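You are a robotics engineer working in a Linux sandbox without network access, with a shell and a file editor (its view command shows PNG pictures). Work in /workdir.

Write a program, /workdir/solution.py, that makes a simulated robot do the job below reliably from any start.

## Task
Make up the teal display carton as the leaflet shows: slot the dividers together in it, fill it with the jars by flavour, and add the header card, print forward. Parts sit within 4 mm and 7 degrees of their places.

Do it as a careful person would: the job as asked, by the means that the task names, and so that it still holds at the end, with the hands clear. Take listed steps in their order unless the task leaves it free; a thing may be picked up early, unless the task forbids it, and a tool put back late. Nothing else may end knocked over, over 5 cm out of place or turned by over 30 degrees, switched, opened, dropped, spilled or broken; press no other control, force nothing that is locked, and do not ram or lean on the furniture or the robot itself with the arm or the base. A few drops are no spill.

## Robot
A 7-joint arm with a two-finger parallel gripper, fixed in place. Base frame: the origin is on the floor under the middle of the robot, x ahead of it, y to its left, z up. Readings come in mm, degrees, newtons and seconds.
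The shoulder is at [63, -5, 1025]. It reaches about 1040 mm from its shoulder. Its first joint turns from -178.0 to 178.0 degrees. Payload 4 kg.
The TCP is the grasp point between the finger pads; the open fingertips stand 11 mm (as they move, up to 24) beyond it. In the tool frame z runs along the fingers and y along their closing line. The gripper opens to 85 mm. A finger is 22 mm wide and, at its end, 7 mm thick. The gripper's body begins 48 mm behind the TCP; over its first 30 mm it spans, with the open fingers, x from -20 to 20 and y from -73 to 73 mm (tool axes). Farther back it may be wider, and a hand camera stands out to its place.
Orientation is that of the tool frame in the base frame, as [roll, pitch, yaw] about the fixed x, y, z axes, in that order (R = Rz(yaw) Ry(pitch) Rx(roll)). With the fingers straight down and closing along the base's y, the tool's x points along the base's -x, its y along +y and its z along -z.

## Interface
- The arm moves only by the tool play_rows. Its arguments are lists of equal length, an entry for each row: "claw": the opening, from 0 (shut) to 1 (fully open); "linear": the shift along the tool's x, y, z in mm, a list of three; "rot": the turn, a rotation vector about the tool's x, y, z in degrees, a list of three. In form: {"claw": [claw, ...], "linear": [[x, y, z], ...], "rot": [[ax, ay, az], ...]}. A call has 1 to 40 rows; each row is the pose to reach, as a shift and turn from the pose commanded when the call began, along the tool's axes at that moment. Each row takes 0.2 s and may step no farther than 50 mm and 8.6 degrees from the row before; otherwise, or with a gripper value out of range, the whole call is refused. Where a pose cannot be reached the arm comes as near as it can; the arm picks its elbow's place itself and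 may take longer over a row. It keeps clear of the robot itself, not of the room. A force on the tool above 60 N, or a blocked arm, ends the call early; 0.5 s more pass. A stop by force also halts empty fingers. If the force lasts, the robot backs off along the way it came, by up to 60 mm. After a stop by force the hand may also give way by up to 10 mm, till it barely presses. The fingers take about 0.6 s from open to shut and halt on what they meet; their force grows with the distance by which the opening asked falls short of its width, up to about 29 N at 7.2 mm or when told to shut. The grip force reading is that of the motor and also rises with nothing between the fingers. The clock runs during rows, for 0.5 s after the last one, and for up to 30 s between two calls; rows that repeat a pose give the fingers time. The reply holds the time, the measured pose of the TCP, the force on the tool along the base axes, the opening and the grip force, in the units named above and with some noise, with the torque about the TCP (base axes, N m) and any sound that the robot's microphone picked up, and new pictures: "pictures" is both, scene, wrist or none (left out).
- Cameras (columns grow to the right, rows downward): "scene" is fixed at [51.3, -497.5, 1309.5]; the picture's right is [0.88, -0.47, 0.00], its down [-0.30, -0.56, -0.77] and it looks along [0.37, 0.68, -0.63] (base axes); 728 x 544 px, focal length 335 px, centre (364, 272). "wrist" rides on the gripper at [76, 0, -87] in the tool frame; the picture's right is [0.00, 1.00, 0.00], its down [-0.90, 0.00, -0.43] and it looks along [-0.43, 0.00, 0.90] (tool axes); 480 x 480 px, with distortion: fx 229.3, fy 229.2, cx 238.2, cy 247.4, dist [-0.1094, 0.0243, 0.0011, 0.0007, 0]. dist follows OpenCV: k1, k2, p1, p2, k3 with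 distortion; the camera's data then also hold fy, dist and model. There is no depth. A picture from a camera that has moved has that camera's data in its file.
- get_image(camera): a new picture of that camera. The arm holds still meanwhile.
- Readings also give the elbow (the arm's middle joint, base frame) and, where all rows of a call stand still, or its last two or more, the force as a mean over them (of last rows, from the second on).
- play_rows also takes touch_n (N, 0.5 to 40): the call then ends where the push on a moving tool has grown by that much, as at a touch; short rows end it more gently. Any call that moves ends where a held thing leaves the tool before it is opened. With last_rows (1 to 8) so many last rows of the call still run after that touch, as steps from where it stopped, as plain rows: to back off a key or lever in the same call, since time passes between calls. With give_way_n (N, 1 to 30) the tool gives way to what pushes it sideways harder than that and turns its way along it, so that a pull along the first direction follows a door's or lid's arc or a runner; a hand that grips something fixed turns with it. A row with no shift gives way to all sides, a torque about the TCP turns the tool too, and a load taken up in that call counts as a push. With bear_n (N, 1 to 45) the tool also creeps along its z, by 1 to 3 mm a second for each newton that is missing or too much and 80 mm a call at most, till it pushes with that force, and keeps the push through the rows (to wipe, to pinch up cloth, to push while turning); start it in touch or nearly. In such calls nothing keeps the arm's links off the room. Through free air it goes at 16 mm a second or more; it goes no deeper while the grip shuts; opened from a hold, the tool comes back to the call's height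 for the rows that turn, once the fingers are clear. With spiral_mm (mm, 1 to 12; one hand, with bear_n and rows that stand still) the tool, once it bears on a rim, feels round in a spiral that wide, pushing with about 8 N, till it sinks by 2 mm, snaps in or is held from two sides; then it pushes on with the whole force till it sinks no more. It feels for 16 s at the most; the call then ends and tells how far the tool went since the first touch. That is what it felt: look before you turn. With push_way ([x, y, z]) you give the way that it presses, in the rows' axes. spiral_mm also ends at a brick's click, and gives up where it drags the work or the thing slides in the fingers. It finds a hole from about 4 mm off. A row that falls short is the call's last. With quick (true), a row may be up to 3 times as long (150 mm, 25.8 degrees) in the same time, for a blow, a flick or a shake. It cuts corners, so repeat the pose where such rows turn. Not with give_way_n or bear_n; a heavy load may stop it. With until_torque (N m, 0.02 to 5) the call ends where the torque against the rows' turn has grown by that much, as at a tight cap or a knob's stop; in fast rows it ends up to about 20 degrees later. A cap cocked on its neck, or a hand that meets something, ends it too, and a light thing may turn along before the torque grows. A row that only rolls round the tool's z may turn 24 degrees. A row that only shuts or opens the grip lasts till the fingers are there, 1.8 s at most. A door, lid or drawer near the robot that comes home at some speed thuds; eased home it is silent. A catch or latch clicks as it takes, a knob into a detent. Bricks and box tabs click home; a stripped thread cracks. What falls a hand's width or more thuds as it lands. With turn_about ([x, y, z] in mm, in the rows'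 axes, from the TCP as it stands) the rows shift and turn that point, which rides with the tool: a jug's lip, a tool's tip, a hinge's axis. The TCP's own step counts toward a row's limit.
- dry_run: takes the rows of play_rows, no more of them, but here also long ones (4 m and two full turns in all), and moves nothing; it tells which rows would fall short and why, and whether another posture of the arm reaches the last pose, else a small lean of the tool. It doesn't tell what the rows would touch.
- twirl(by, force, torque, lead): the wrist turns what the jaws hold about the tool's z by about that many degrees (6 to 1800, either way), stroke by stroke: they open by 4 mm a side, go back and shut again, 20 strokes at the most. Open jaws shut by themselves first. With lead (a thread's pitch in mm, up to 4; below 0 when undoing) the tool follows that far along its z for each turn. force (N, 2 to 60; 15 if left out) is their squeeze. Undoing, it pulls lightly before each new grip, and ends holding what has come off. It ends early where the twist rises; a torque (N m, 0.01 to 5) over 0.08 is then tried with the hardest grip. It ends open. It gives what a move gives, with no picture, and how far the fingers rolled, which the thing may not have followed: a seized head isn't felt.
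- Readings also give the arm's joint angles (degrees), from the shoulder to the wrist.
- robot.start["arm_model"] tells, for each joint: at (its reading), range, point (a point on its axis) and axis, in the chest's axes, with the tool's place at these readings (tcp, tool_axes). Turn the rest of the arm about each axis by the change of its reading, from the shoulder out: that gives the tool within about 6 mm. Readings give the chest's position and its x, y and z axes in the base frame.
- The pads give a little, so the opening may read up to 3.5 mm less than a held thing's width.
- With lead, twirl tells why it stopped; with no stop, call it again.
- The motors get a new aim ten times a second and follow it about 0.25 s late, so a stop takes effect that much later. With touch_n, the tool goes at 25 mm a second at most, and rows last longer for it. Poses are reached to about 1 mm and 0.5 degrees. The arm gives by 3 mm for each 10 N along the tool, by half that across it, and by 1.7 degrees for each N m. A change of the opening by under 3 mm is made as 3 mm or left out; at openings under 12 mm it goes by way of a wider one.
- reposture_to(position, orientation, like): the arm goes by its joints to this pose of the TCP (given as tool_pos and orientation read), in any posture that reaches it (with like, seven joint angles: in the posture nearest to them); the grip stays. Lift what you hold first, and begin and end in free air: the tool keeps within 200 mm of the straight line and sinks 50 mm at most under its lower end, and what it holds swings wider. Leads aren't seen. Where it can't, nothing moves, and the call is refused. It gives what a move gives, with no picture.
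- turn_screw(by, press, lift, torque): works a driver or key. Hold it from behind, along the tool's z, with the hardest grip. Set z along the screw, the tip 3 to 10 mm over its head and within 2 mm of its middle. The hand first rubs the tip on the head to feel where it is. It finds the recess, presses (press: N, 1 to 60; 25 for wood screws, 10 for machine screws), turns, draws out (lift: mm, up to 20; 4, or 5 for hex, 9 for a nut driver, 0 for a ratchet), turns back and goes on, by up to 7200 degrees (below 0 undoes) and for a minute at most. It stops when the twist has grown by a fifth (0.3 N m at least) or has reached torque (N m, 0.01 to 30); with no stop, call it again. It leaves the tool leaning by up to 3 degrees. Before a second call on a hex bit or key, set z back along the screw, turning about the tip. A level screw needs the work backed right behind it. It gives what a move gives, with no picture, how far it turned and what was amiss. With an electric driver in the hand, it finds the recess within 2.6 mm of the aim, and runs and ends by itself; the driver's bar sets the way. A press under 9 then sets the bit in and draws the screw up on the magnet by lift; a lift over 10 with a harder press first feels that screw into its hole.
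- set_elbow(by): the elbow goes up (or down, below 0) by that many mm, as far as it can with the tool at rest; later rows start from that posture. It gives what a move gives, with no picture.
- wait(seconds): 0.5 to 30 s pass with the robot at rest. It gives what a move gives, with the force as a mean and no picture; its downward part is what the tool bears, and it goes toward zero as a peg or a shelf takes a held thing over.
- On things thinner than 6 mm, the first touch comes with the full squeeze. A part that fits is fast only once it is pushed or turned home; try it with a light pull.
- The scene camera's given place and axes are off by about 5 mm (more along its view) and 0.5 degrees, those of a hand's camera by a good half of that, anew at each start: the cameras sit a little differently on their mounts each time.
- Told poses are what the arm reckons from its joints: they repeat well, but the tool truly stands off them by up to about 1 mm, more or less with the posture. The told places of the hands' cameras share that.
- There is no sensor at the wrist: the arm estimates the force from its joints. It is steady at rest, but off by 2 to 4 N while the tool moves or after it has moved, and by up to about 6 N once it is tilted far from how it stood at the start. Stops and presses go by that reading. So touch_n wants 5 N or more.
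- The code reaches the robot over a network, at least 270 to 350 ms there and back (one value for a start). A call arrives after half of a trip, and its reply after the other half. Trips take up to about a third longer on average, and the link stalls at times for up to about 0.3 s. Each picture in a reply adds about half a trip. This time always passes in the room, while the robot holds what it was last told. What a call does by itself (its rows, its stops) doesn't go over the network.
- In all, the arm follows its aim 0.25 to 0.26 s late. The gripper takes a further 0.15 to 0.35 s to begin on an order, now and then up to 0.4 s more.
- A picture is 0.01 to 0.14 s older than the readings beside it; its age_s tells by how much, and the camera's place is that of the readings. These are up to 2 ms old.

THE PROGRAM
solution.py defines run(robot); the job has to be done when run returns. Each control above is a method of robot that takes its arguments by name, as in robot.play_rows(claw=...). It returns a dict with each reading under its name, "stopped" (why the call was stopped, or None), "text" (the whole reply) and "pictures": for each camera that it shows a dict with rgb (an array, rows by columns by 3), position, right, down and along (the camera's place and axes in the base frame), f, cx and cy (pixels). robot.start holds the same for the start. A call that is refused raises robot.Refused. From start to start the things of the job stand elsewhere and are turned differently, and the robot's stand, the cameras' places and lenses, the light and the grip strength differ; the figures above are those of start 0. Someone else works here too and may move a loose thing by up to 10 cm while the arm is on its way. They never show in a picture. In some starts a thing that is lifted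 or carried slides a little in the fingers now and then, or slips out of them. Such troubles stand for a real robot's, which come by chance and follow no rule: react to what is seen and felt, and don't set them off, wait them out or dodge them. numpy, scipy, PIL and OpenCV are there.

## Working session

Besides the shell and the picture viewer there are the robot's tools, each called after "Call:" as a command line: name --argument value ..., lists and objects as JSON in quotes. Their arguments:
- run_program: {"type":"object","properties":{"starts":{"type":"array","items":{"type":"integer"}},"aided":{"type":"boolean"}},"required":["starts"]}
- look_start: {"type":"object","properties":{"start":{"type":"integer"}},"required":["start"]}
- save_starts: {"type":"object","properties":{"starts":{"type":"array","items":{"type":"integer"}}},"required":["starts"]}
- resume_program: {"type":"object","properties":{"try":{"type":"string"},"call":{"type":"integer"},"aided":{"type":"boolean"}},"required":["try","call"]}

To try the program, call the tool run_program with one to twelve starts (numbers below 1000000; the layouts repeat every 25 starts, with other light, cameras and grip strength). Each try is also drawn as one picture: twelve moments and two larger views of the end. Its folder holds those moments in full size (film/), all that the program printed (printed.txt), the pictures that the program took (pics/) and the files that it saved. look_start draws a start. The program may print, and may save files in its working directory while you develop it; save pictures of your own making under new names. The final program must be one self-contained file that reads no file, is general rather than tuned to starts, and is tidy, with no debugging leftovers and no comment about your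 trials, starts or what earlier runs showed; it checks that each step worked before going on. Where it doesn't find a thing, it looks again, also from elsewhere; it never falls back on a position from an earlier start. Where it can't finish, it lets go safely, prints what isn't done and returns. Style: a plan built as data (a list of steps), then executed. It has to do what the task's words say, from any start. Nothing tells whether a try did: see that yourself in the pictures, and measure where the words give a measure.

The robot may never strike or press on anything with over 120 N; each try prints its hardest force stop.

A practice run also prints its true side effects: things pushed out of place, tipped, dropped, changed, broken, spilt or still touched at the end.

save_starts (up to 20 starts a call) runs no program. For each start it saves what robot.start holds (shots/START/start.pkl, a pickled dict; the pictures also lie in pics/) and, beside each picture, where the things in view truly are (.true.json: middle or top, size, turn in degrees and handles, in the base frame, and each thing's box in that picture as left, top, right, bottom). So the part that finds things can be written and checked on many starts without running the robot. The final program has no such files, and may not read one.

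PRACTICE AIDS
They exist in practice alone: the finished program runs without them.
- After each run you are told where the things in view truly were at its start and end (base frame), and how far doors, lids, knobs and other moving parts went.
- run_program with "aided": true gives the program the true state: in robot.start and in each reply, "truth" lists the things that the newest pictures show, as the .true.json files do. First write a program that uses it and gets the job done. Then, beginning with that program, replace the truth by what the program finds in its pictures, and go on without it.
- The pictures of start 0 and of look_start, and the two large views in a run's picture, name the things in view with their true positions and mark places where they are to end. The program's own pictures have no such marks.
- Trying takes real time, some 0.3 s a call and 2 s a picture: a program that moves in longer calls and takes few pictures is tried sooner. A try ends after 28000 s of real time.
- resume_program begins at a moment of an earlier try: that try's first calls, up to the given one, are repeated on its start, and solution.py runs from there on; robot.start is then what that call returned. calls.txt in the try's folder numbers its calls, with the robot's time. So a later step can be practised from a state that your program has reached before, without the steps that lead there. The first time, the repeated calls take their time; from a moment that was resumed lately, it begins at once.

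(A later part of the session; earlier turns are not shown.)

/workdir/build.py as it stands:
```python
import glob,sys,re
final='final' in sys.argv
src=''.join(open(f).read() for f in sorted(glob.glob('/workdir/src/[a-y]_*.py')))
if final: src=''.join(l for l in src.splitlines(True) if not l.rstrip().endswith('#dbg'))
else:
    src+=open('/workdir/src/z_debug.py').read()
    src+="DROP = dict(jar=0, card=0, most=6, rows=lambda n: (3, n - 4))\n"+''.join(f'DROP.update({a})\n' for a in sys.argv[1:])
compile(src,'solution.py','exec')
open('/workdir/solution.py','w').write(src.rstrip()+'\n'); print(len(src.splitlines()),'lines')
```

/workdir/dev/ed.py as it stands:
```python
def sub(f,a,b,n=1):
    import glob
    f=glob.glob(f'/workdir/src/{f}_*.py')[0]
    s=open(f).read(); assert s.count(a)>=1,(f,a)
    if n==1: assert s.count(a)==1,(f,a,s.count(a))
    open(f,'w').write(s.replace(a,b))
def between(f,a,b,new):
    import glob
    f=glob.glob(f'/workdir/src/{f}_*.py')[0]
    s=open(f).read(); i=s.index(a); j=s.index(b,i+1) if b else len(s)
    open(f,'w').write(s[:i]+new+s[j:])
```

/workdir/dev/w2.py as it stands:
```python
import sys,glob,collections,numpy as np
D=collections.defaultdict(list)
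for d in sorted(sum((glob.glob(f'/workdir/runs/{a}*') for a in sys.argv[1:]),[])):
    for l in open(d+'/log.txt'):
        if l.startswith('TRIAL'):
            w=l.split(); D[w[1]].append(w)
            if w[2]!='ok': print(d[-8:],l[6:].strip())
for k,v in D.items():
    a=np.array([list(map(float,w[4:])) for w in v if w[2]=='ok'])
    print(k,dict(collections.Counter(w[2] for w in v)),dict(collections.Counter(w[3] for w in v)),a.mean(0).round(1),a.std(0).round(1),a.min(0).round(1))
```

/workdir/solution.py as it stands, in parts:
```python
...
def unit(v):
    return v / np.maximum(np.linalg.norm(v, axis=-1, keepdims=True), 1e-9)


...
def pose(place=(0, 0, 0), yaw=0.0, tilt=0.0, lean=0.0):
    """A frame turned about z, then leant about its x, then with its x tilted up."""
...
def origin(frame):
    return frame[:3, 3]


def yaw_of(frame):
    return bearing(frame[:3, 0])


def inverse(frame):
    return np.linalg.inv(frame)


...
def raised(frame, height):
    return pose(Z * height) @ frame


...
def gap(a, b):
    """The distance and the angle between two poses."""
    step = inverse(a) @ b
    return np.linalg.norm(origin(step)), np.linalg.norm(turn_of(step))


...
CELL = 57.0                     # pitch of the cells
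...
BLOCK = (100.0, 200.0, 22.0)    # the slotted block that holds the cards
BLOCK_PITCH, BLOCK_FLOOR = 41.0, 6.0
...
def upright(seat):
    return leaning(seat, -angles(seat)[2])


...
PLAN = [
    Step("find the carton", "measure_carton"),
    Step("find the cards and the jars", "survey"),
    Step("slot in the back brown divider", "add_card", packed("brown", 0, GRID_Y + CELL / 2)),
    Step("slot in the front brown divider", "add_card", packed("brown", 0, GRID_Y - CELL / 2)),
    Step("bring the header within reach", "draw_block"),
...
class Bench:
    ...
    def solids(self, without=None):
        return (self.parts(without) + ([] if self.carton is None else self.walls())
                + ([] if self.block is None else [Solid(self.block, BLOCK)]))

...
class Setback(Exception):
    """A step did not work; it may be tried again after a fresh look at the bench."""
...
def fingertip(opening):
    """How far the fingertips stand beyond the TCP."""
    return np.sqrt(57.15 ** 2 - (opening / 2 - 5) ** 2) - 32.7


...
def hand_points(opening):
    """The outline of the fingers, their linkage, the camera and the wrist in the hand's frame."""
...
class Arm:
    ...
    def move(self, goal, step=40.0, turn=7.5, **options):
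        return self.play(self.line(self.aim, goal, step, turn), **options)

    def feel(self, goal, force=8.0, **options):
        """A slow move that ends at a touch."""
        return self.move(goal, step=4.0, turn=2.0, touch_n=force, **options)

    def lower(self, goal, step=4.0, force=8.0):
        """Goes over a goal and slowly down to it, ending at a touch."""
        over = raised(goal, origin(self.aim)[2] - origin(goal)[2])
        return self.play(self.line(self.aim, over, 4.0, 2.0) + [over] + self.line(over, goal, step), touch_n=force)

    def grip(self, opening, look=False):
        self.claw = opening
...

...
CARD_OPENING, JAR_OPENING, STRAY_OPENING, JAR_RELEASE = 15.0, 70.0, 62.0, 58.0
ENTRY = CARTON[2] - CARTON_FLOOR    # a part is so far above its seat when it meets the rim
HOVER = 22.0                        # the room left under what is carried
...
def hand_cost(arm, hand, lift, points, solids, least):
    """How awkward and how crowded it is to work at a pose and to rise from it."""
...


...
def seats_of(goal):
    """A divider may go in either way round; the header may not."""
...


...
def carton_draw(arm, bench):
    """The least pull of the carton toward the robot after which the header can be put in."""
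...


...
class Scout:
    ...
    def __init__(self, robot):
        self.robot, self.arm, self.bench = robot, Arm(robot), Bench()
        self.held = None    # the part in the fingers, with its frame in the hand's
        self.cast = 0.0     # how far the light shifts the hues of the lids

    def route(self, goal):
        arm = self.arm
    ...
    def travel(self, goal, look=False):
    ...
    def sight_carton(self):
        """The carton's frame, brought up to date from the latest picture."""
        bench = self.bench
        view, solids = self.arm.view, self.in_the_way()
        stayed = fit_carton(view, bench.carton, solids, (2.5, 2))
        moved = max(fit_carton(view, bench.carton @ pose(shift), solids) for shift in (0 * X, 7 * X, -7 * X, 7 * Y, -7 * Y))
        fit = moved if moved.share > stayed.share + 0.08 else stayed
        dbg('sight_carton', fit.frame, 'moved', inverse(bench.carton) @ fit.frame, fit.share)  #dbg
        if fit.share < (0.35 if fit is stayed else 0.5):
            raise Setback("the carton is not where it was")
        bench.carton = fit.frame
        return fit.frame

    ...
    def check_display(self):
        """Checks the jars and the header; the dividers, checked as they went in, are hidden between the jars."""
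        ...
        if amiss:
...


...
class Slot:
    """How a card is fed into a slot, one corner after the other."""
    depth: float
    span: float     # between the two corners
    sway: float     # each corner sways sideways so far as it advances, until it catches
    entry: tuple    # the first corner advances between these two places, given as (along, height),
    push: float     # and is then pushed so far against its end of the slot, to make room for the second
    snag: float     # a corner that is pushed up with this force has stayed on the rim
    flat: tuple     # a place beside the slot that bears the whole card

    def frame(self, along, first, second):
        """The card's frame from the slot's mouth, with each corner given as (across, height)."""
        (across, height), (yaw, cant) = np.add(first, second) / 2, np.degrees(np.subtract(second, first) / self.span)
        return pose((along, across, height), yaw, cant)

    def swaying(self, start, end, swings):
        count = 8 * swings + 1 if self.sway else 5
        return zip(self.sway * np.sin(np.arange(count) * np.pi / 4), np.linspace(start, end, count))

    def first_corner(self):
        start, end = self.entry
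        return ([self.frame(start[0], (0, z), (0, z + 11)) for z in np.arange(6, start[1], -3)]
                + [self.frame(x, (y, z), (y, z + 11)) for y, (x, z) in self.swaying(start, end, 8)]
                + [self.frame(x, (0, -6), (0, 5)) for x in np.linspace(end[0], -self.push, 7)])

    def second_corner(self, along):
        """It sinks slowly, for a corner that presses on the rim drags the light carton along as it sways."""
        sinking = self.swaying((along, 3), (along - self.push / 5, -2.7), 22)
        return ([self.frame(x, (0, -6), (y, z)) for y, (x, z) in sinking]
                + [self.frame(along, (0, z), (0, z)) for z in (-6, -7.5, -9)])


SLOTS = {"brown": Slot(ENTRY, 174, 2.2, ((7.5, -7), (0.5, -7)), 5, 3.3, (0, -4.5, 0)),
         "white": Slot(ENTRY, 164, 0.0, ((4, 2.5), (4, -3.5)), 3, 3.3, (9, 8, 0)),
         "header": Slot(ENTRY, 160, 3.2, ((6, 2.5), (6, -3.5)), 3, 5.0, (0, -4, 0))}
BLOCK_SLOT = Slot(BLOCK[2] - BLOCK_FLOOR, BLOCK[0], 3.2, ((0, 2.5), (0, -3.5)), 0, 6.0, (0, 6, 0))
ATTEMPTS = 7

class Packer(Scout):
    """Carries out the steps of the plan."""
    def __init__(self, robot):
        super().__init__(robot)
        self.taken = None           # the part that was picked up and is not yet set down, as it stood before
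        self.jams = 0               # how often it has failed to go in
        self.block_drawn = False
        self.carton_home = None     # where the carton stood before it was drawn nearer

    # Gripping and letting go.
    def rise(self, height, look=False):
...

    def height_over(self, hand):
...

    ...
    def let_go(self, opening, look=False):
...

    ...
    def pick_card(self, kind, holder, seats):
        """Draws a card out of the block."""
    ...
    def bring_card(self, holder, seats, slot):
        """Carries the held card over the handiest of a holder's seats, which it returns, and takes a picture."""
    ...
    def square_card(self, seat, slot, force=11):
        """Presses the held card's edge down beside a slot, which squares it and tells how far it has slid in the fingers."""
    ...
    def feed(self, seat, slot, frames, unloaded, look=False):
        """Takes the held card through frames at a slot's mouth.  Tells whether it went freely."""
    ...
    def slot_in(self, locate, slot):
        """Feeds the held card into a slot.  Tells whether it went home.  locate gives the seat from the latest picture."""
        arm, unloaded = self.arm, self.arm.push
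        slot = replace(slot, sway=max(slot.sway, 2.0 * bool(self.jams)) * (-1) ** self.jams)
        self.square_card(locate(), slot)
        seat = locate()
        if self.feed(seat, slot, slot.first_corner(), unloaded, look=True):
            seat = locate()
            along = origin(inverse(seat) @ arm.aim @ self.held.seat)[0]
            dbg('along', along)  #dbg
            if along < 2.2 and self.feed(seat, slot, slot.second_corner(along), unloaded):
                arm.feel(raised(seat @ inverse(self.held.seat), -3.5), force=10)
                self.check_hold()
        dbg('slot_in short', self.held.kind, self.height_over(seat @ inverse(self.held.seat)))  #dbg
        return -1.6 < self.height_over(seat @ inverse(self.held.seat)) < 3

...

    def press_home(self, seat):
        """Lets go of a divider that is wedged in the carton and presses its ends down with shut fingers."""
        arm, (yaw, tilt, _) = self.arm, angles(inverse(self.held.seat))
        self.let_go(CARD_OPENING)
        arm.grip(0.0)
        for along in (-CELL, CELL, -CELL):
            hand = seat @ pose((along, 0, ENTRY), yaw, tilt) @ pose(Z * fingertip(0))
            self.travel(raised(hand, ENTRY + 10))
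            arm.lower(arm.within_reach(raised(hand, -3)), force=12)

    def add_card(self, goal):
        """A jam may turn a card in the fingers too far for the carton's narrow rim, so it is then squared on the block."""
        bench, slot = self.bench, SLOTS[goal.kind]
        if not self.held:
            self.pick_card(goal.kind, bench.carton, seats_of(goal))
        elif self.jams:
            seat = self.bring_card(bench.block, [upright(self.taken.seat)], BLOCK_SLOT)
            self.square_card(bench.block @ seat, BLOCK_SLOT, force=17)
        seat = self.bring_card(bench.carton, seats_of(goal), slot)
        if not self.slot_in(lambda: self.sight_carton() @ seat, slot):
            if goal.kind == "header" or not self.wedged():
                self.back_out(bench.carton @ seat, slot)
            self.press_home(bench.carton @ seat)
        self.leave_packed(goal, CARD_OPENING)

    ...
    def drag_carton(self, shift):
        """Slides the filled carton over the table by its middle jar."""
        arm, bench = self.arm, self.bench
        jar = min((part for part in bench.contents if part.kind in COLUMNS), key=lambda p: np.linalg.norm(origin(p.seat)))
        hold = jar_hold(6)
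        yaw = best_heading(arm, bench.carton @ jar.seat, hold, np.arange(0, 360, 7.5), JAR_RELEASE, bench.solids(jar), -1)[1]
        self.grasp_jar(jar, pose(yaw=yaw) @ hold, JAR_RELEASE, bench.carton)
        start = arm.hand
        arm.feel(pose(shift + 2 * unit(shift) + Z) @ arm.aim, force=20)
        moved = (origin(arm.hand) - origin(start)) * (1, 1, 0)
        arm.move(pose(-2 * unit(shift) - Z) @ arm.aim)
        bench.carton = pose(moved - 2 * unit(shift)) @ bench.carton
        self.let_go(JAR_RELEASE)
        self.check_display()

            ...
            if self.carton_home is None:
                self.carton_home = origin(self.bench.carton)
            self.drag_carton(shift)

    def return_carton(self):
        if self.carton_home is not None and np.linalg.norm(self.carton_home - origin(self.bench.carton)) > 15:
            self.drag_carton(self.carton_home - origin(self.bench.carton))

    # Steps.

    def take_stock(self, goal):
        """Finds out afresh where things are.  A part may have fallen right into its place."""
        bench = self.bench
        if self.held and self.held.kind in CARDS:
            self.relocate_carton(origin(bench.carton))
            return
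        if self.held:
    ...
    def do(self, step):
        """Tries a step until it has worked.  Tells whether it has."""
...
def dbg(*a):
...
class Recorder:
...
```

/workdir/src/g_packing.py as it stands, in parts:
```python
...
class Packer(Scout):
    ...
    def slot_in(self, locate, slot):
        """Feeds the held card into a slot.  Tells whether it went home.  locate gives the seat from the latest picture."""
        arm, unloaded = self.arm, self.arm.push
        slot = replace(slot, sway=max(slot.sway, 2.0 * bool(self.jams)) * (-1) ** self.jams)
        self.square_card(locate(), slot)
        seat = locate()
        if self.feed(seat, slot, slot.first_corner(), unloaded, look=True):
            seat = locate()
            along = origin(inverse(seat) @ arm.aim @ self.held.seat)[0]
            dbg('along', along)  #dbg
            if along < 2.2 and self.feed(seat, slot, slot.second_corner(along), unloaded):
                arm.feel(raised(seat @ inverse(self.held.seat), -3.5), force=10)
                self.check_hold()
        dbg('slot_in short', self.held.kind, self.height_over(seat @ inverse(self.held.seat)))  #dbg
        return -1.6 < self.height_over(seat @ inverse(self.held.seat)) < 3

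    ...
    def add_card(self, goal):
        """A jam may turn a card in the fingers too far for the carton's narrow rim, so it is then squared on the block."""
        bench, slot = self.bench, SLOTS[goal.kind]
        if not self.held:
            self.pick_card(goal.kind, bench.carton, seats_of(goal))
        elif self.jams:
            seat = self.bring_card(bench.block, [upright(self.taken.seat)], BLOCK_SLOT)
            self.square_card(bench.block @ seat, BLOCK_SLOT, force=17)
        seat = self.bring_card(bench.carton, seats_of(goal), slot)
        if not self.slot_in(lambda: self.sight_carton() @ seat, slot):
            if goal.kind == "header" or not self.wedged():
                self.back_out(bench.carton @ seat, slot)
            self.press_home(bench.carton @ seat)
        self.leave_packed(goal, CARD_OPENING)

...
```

```bash
cd /workdir/dev; cat > p2.py <<'EOF'
from ed import *
sub('g','''    entry: tuple    # the first corner advances between these two places, given as (along, height),
''','''    entry: tuple    # the first corner advances between two places, given as (along, height, skew of the card),
''')
between('g','    def first_corner(self)','    def second_corner','''    def first_corner(self):
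        (lead, height, skew), end = self.entry
        path = ([(0, (lead, z, skew)) for z in np.arange(6, height, -3)] + self.swaying(*self.entry, 8)
                + [(0, place) for place in np.linspace(end, (-self.push, -6, 0), 8)])
        return [self.frame(x, (y, z), (y + aside, z + 11)) for y, (x, z, aside) in path]

''')
sub('g','return zip(self.sway * np.sin(np.arange(count) * np.pi / 4), np.linspace(start, end, count))','return list(zip(self.sway * np.sin(np.arange(count) * np.pi / 4), np.linspace(start, end, count)))')
between('g','SLOTS = {','ATTEMPTS = 7','''SLOTS = {"brown": Slot(ENTRY, 174, 2.2, ((7.5, -7, 22), (-2, -7, 22)), 5, 3.3, (0, -4.5, 0)),
         "white": Slot(ENTRY, 164, 0.0, ((4, 2.5, 0), (4, -5, 0)), 3, 3.3, (9, 8, 0)),
         "header": Slot(ENTRY, 160, 3.2, ((6, 2.5, 0), (6, -3.5, 0)), 3, 5.0, (0, -4, 0))}
BLOCK_SLOT = Slot(BLOCK[2] - BLOCK_FLOOR, BLOCK[0], 3.2, ((0, 2.5, 0), (0, -3.5, 0)), 0, 6.0, (0, 6, 0))
''')
sub('g','slot.second_corner(along), unloaded','slot.second_corner(min(along, -slot.push / 5)), unloaded')
between('g','    def press_home(self','    def add_card(self','''    def press_home(self, seat):
        """Lets go of a divider that is wedged in the carton and presses its ends down with shut fingers."""
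        arm, bench = self.arm, self.bench
        self.let_go(CARD_OPENING)
        arm.grip(0.0)
        for along in (-CELL, CELL, -CELL):
            hand = min((bench.carton @ seat @ pose((along, 0, ENTRY), yaw, tilt) @ pose(Z * fingertip(0))
                        for tilt in (0, 15, -15, 30, -30) for yaw in (0, 180)),
                       key=lambda hand: hand_cost(arm, hand, 60, hand_points(0), bench.solids(), -10))
            self.travel(raised(hand, 60))
            arm.lower(raised(hand, -3), force=12)

''')
sub('g','self.press_home(bench.carton @ seat)','self.press_home(seat)')
sub('g','''        self.carton_home = None     # where the carton stood before it was drawn nearer
''','')
sub('f','''        self.held = None    # the part in the fingers, with its frame in the hand's
        self.cast = 0.0     # how far the light shifts the hues of the lids
''','''        self.held = None            # the part in the fingers, with its frame in the hand's
        self.cast = 0.0             # how far the light shifts the hues of the lids
        self.drift = np.zeros(3)    # how far the work has shifted the carton
''')
sub('f','''            raise Setback("the carton is not where it was")
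''','''            raise Setback("the carton is not where it was")
        self.drift += origin(fit.frame) - origin(bench.carton)
''')
between('g','        moved = (origin(arm.hand) - origin(start))','    # Steps.','''        moved = (origin(arm.hand) - origin(start)) * (1, 1, 0) - 2 * unit(shift)
        arm.move(pose(-2 * unit(shift) - Z) @ arm.aim)
        bench.carton, self.drift = pose(moved) @ bench.carton, self.drift + moved
        self.let_go(JAR_RELEASE)
        self.check_display()

    def draw_carton(self):
        shift = carton_draw(self.arm, self.bench)
        dbg('carton_draw', shift)  #dbg
        if shift.any():
            self.drag_carton(shift)

    def return_carton(self):
        dbg('drift', self.drift)  #dbg
        if np.linalg.norm(self.drift) > 30:
            self.drag_carton(-self.drift)

''')
EOF
python3 p2.py; cat > exp7.py <<'EOF'

VARS = {'skew': {}, 'skew17': dict(sway=1.7), 'noskew': dict(entry=((8, -7, 0), (-3.5, -7, 0)), sway=1.9)}

def run(robot):
    robot = Recorder(robot)
    robot.save = lambda *a: None
    p = Packer(robot); arm, bench = p.arm, p.bench
    p.do(PLAN[0]); p.do(PLAN[1])
    for k in range(3):
        try:
            p.pick_card('brown', bench.carton, seats_of(PLAN[2].part)); break
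        except Setback: p.take_stock(None)
    bad = False; home = bench.carton
    for k, (err, row, name) in enumerate(itertools.product((0, 0.7, -0.7, 0), (2, 3), VARS)):
        goal = PLAN[row].part
        slot = replace(SLOTS['brown'], **VARS[name])
        try:
            if bad:
                seat = p.bring_card(bench.block, [upright(p.taken.seat)], BLOCK_SLOT); p.square_card(bench.block @ seat, BLOCK_SLOT, force=17)
            bad = True
            local = p.bring_card(bench.carton, seats_of(goal), slot); locate = lambda: p.sight_carton() @ local
            unloaded = arm.push
            p.square_card(locate(), slot); seat = locate() @ pose(Y * err)
            ok = p.feed(seat, slot, slot.first_corner(), unloaded, look=True); f1 = arm.push - unloaded
            old = seat; seat = locate() @ pose(Y * err)
            walk = inverse(old) @ seat; res = 'JAM1'; along = f2 = 0
            if ok:
                along = origin(inverse(seat) @ arm.aim @ p.held.seat)[0]; res = 'POP'
                if along < 2.2:
                    ok = p.feed(seat, slot, slot.second_corner(min(along, -1)), unloaded); f2 = arm.push - unloaded; res = 'JAM2'
                    if ok:
                        arm.feel(raised(arm.aim, -10), force=6)
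                        res = 'ok' if p.height_over(seat @ inverse(p.held.seat)) < 32 and arm.push - unloaded < 3.3 else 'JAM3'
            dbg('TRIAL', name, res, f'{err}', origin(walk)[0], origin(walk)[1], yaw_of(walk), f1, along, f2)
            if res == 'ok' and gap(home, bench.carton)[0] > 8:
                arm.move(home @ inverse(bench.carton) @ arm.aim, step=2, turn=0.5); bench.carton = home
            p.rise(slot.depth + HOVER - p.height_over(seat @ inverse(p.held.seat)))
            bad = res not in ('ok', 'POP')
        except Setback as e:
            dbg('TRIAL', name, 'ERR', e)
            if not p.held or 'reach' in str(e): return
            if not isinstance(e, Jam): p.take_stock(None)
EOF
cd ..; python3 build.py; cat dev/exp7.py >> solution.py
```

```text
1878 lines
```

Call:
run_program --starts '[124,121,0,108]' --aided true

```text
start 124: the program ran to its end; ended at 1852 s after 337 calls; force stops 0; side effects: dm long0 is still touched; picture: runs/026_start124/film.png
truly, at the start (base frame, mm): display carton middle [560.0, -170.0, 767.0], turned -48.0 degrees; brown divider strip middle [711.0, 53.0, 771.0], turned -157.0 degrees; white divider strip middle [743.0, -22.0, 771.0], turned -157.0 degrees; brown divider strip middle [727.0, 15.0, 771.0], turned -157.0 degrees; white divider strip middle [760.0, -60.0, 771.0], turned -157.0 degrees; header card middle [775.0, -96.0, 821.0], turned -157.0 degrees; orange trial jar middle [679.0, 144.0, 782.0], turned -10.0 degrees; orange trial jar middle [442.0, -81.0, 782.0], turned -49.0 degrees; orange trial jar middle [421.0, -352.0, 782.0], turned -17.0 degrees; lemon trial jar middle [489.0, -20.0, 782.0], turned 164.0 degrees; lemon trial jar middle [408.0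, -247.0, 782.0], turned 39.0 degrees; lemon trial jar middle [513.0, -418.0, 782.0], turned -54.0 degrees; guava trial jar middle [584.0, 83.0, 782.0], turned -11.0 degrees; guava trial jar middle [382.0, -139.0, 782.0], turned -56.0 degrees; guava trial jar middle [325.0, -207.0, 782.0], turned -24.0 degrees
truly, at the end (base frame, mm): display carton middle [561.0, -169.0, 767.0], turned -49.0 degrees; brown divider strip middle [536.0, -191.0, 841.0], turned 132.0 degrees; white divider strip middle [743.0, -23.0, 771.0], turned -157.0 degrees; brown divider strip middle [727.0, 15.0, 771.0], turned -157.0 degrees; white divider strip middle [760.0, -60.0, 771.0], turned -157.0 degrees; header card middle [775.0, -96.0, 821.0], turned -157.0 degrees; orange trial jar middle [679.0, 144.0, 782.0], turned -10.0 degrees; orange trial jar middle [442.0, -81.0, 782.0], turned -49.0 degrees; orange trial jar middle [421.0, -352.0, 782.0], turned -17.0 degrees; lemon trial jar middle [489.0, -20.0, 782.0], turned 164.0 degrees; lemon trial jar middle [408.0, -247.0, 782.0], turned 39.0 degrees; lemon trial jar middle [513.0, -418.0, 782.0], turned -54.0 degrees; guava trial jar middle [584.0, 83.0, 782.0], turned -11.0 degrees; guava trial jar middle [382.0, -139.0, 782.0], turned -56.0 degrees; guava trial jar middle [325.0, -207.0, 782.0], turned -24.0 degrees; slotted block middle [745.0, -25.0, 751.0], turned -157.0 degrees

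start 121: the program ran to its end; ended at 1712 s after 316 calls; force stops 0; side effects: dm long0 is still touched; picture: runs/026_start121/film.png
truly, at the start (base frame, mm): display carton middle [585.0, -176.0, 767.0], turned -138.0 degrees; brown divider strip middle [703.0, 105.0, 771.0], turned -149.0 degrees; white divider strip middle [744.0, 34.0, 771.0], turned -149.0 degrees; brown divider strip middle [724.0, 69.0, 771.0], turned -149.0 degrees; white divider strip middle [765.0, -1.0, 771.0], turned -149.0 degrees; header card middle [785.0, -35.0, 821.0], turned -149.0 degrees; orange trial jar middle [633.0, 175.0, 782.0], turned -57.0 degrees; orange trial jar middle [466.0, -27.0, 782.0], turned -159.0 degrees; orange trial jar middle [442.0, -281.0, 782.0], turned 102.0 degrees; lemon trial jar middle [543.0, 23.0, 782.0], turned -41.0 degrees; lemon trial jar middle [389.0, -187.0, 782.0], turned -68.0 degrees; lemon trial jar middle [503.0, -351.0, 782.0], turned 103.0 degrees; guava trial jar middle [509.0, 110.0, 782.0], turned 159.0 degrees; guava trial jar middle [423.0, -99.0, 782.0], turned -111.0 degrees; guava trial jar middle [280.0, -183.0, 782.0], turned 54.0 degrees
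truly, at the end (base frame, mm): display carton middle [589.0, -172.0, 767.0], turned -138.0 degrees; brown divider strip middle [567.0, -147.0, 841.0], turned -138.0 degrees; white divider strip middle [745.0, 34.0, 771.0], turned -149.0 degrees; brown divider strip middle [724.0, 69.0, 771.0], turned -149.0 degrees; white divider strip middle [765.0, -2.0, 771.0], turned -149.0 degrees; header card middle [785.0, -35.0, 821.0], turned -149.0 degrees; orange trial jar middle [633.0, 175.0, 782.0], turned -57.0 degrees; orange trial jar middle [466.0, -27.0, 782.0], turned -159.0 degrees; orange trial jar middle [442.0, -281.0, 782.0], turned 102.0 degrees; lemon trial jar middle [543.0, 23.0, 782.0], turned -41.0 degrees; lemon trial jar middle [389.0, -187.0, 782.0], turned -68.0 degrees; lemon trial jar middle [503.0, -351.0, 782.0], turned 103.0 degrees; guava trial jar middle [509.0, 110.0, 782.0], turned 159.0 degrees; guava trial jar middle [423.0, -99.0, 782.0], turned -111.0 degrees; guava trial jar middle [280.0, -183.0, 782.0], turned 54.0 degrees; drink mix display leaflet middle [814.0, -257.0, 873.0], turned -134.0 degrees

start 0: the program ran to its end; ended at 1786 s after 322 calls; force stops 0; side effects: none; picture: runs/026_start0/film.png
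truly, at the start (base frame, mm): display carton middle [611.0, -192.0, 767.0], turned -135.0 degrees; brown divider strip middle [736.0, -29.0, 771.0], turned -136.0 degrees; white divider strip middle [793.0, -88.0, 771.0], turned -136.0 degrees; brown divider strip middle [765.0, -58.0, 771.0], turned -136.0 degrees; white divider strip middle [821.0, -118.0, 771.0], turned -136.0 degrees; header card middle [848.0, -146.0, 821.0], turned -136.0 degrees; orange trial jar middle [736.0, 63.0, 782.0], turned -147.0 degrees; orange trial jar middle [502.0, -54.0, 782.0], turned -55.0 degrees; orange trial jar middle [488.0, -331.0, 782.0], turned -27.0 degrees; lemon trial jar middle [567.0, -6.0, 782.0], turned -37.0 degrees; lemon trial jar middle [448.0, -249.0, 782.0], turned -74.0 degrees; lemon trial jar middle [577.0, -376.0, 782.0], turned -14.0 degrees; guava trial jar middle [649.0, 27.0, 782.0], turned -29.0 degrees; guava trial jar middle [454.0, -118.0, 782.0], turned 138.0 degrees; guava trial jar middle [331.0, -239.0, 782.0], turned -50.0 degrees
truly, at the end (base frame, mm): display carton middle [618.0, -180.0, 767.0], turned -136.0 degrees; brown divider strip middle [571.0, -151.0, 773.0], turned -137.0 degrees; white divider strip middle [794.0, -88.0, 771.0], turned -136.0 degrees; brown divider strip middle [765.0, -58.0, 771.0], turned -136.0 degrees; white divider strip middle [822.0, -118.0, 771.0], turned -136.0 degrees; header card middle [848.0, -146.0, 821.0], turned -136.0 degrees; orange trial jar middle [736.0, 63.0, 782.0], turned -147.0 degrees; orange trial jar middle [502.0, -54.0, 782.0], turned -55.0 degrees; orange trial jar middle [488.0, -331.0, 782.0], turned -27.0 degrees; lemon trial jar middle [567.0, -6.0, 782.0],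 turned -37.0 degrees; lemon trial jar middle [448.0, -249.0, 782.0], turned -74.0 degrees; lemon trial jar middle [577.0, -376.0, 782.0], turned -14.0 degrees; guava trial jar middle [649.0, 27.0, 782.0], turned -29.0 degrees; guava trial jar middle [454.0, -118.0, 782.0], turned 138.0 degrees; guava trial jar middle [331.0, -239.0, 782.0], turned -50.0 degrees; slotted block middle [796.0, -90.0, 751.0], turned -136.0 degrees

start 108: the program ran to its end; ended at 1440 s after 262 calls; force stops 0; side effects: none; picture: runs/026_start108/film.png
truly, at the start (base frame, mm): display carton middle [446.0, 536.0, 767.0], turned -33.0 degrees; brown divider strip middle [204.0, 643.0, 771.0], turned -56.0 degrees; white divider strip middle [272.0, 688.0, 771.0], turned -56.0 degrees; brown divider strip middle [238.0, 665.0, 771.0], turned -56.0 degrees; white divider strip middle [306.0, 711.0, 771.0], turned -56.0 degrees; header card middle [339.0, 732.0, 821.0], turned -56.0 degrees; orange trial jar middle [69.0, 676.0, 782.0], turned -24.0 degrees; orange trial jar middle [290.0, 380.0, 782.0], turned 30.0 degrees; orange trial jar middle [565.0, 356.0, 782.0], turned 45.0 degrees; lemon trial jar middle [222.0, 432.0, 782.0], turned 43.0 degrees; lemon trial jar middle [483.0, 311.0, 782.0], turned 13.0 degrees; lemon trial jar middle [621.0, 444.0, 782.0], turned -5.0 degrees; guava trial jar middle [162.0, 562.0, 782.0], turned 25.0 degrees; guava trial jar middle [385.0, 291.0, 782.0], turned 51.0 degrees; guava trial jar middle [440.0, 210.0, 782.0], turned 157.0 degrees
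truly, at the end (base frame, mm): display carton middle [453.0, 534.0, 767.0], turned -32.0 degrees; brown divider strip middle [436.0, 506.0, 769.0], turned 148.0 degrees; white divider strip middle [272.0, 688.0, 771.0], turned -56.0 degrees; brown divider strip middle [238.0, 666.0, 771.0], turned -56.0 degrees; white divider strip middle [306.0, 711.0, 771.0], turned -56.0 degrees; header card middle [337.0, 732.0, 821.0], turned -56.0 degrees; orange trial jar middle [69.0, 676.0, 782.0], turned -24.0 degrees; orange trial jar middle [290.0, 380.0, 782.0], turned 30.0 degrees; orange trial jar middle [565.0, 356.0, 782.0], turned 45.0 degrees; lemon trial jar middle [222.0, 432.0, 782.0], turned 43.0 degrees; lemon trial jar middle [483.0, 311.0, 782.0], turned 13.0 degrees; lemon trial jar middle [621.0, 444.0, 782.0], turned -5.0 degrees; guava trial jar middle [162.0, 562.0, 782.0], turned 25.0 degrees; guava trial jar middle [385.0, 291.0, 782.0], turned 51.0 degrees; guava trial jar middle [440.0, 210.0, 782.0], turned 157.0 degrees; slotted block middle [275.0, 690.0, 751.0], turned -56.0 degrees
```

```bash
cd /workdir/dev; python3 w2.py 026
```

```text
6_start0 skew JAM2 0.7 -1.01 0.08 -1.87 0.60 -3.97 3.80
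6_start0 noskew JAM2 0.7 -0.15 0.51 -1.88 -0.60 -4.71 4.30
6_start0 skew JAM2 -0.7 0.21 -1.61 -1.14 0.20 -5.14 4.50
6_start0 skew JAM2 0 -0.50 -0.73 -1.42 0.20 -4.44 5.00
6_start0 skew17 ERR the brown card has slipped out of the fingers
start108 skew POP 0.7 -7.86 0.26 -0.55 0.10 2.81 0
start108 skew JAM2 -0.7 -6.59 0.04 0.01 0.60 1.52 6.00
start108 skew JAM2 -0.7 -5.33 0.32 0.17 0.30 0.35 6.00
start108 noskew ERR the brown card has slipped out of the fingers
start121 skew POP 0 -8.98 -0.61 -1.46 -1.60 3.95 0
start121 skew POP 0.7 -9.03 -0.87 -1.64 0.30 4.05 0
start121 skew POP -0.7 -9.12 -0.76 -1.46 0.10 4.23 0
start121 skew POP 0 -9.05 0.22 -1.66 -1.80 4.10 0
start124 noskew POP -0.7 -7.36 -1.05 -0.26 0.40 2.48 0
skew {'ok': 20, 'JAM2': 5, 'POP': 5} {'0': 14, '0.7': 8, '-0.7': 8} [-4.9  0.1  0.  -0.5 -0.1  0.4] [0.9 0.6 0.3 0.9 0.9 0.9] [-6.7 -1.3 -0.7 -2.3 -1.5 -1.3]
skew17 {'ok': 29, 'ERR': 1} {'0': 13, '0.7': 8, '-0.7': 8, 'the': 1} [-4.1  0.   0.1 -0.8 -0.9 -0. ] [0.9 0.6 0.3 0.9 0.9 0.7] [-6.5 -1.8 -0.7 -3.5 -2.1 -2.1]
noskew {'ok': 27, 'JAM2': 1, 'ERR': 1, 'POP': 1} {'0': 13, '0.7': 8, '-0.7': 8, 'the': 1} [-3.9 -0.3  0.1 -0.8 -1.   0.1] [0.9 0.5 0.2 0.9 0.9 0.9] [-6.3 -1.4 -0.4 -2.7 -2.2 -1.9]
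```

```bash
cd /workdir/runs; for d in 023_start107 024_start107 026_start0 026_start108; do echo == $d; grep -v -E "miss|fit_|TRUE (dis|white|head|or|le|gu)|sight_" $d/log.txt | grep -B7 -A1 "card has slipped" | sed -E 's/ q \[[^]]*\]//' | cut -c1-140; done; echo; grep -h "^squared" 02[0346]*/log.txt | awk '{n++; if ($2>2.5) {k++; s=s" "$2}} END{print n,k,s}';  grep -h "^squared" 01[4-9]*/log.txt | awk '{n++; if ($2>2.5) {k++; s=s" "$2}} END{print n,k,s}'
```

```text
== 023_start107
  #125 play_ 24 T t569 [625 153.3 823.9] F [-0.2 0.4 -0.7] op 2.90 stopped in row 23: the force on the tool changed by as much as was ask 
      TRUE brown divider strip (625.0, 153.0, 787.0) -90.00 0
squared 5.62
  #126 play_ 3 P t571 [624.1 152.2 833.8] F [0 -0.6 -0.9] op 2.90  
      TRUE brown divider strip (623.0, 152.0, 797.0) -90.00 1
  #127 play_ 23 P t575 [732 -92.5 916.6] F [-0.1 -0.1 0.7] op 0.00 stopped in row 18: the held thing left the tool; the commanded pose is 
      TRUE brown divider strip (711.0, -90.0, 775.0) -170.00 93
TRIAL small ERR the brown card has slipped out of the fingers
== 024_start107
      TRUE brown divider strip (728.0, -34.0, 812.0) 176.00 4
fed 4.20
TRIAL Hlean JAM2 -0.7/-6 -3.67 -0.59 -0.31 -0.30 -1.19 4.20
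  #196 play_ 3  t923 [730.1 -35.1 883.4] F [-0.4 1.3 -1.1] op 2.90  
      TRUE brown divider strip (728.0, -35.0, 839.0) 176.00 4
  #197 play_ 24 P t926 [622.4 46.8 925.2] F [1 0.6 -0.7] op 0.00 stopped in row 10: the held thing left the tool; the commanded pose is 
      TRUE brown divider strip (622.0, 45.0, 785.0) -169.00 103
TRIAL V65 ERR the brown card has slipped out of the fingers
== 026_start0
  #319 play_ 18 P t1774 [737.2 -28.8 839] F [-1.9 -0.1 -2.1] op 2.90  
HELD brown <737.4 -28.7 818.1|-136.1 -0.0 -0.1>
  #320 play_ 24 T t1780 [742.9 -34.6 806.8] F [-4.2 -0.7 9.4] op 3.20  
squared -0.60
  #321 play_ 4 P t1782 [741.3 -33.3 807.4] F [-1.5 -0.7 -2.4] op 2.90  
  #322 play_ 19 P t1786 [591.1 -162.8 882.5] F [-2.5 -0.3 0] op 0.00 stopped in row 16: the held thing left the tool; the commanded pose is 
      TRUE brown divider strip (571.0, -151.0, 773.0) -137.00 90
TRIAL skew17 ERR the brown card has slipped out of the fingers
== 026_start108
      TRUE brown divider strip (435.0, 506.0, 810.0) 148.00 1
fed 1.70
  #261 play_ 3 T t1438 [434.6 506.7 830.2] F [0.6 -0.9 0.2] op 2.90  
      TRUE brown divider strip (436.0, 506.0, 799.0) 148.00 1
TRIAL noskew ok -0.7 -4.16 -0.06 0.56 2.00 -0.75 1.70
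  #262 play_ 5  t1440 [435.1 505.8 861.4] F [-0.3 -1.3 -1] op 0.00 stopped in row 4: the held thing left the tool; the commanded pose is  
      TRUE brown divider strip (436.0, 506.0, 769.0) 148.00 0
TRIAL noskew ERR the brown card has slipped out of the fingers

438 8  5.19 5.54 9.01 2.99 5.62 22.10 2.70 7.90
402 16  5.60 4.60 3.60 5.20 6.44 15.78 3.61 3.50 5.30 5.90 5.85 8.99 3.60 5.20 25.16 20.40
```

```bash
cd /workdir/dev; cat > p3.py <<'EOF'
from ed import *
sub('g','Slot(ENTRY, 174, 2.2, ((7.5, -7, 22), (-2, -7, 22))','Slot(ENTRY, 174, 1.7, ((8.5, -7, 22), (-2, -7, 22))')
sub('g','''        slot = replace(slot, sway=max(slot.sway, 2.0 * bool(self.jams)) * (-1) ** self.jams)
''','''        if self.jams:
            slot = replace(slot, sway=max(slot.sway, 1.7) * (-1) ** self.jams, push=1.5 * slot.push)
''')
EOF
python3 p3.py; cd ..; python3 build.py
cat > dev/sum.sh <<'EOF'
#!/bin/bash
cd /workdir/runs; for d in $1*; do echo -n "$d "; grep -E "^(along|slot_in|drift|carton_draw|INJECT)" $d/log.txt | sed -E 's/slot_in short (.)[a-z]*/\1/; s/along /a/; s/carton_draw/cd/' | tr '\n' ' '; echo; done
EOF
chmod +x dev/sum.sh
```

```text
1879 lines
```

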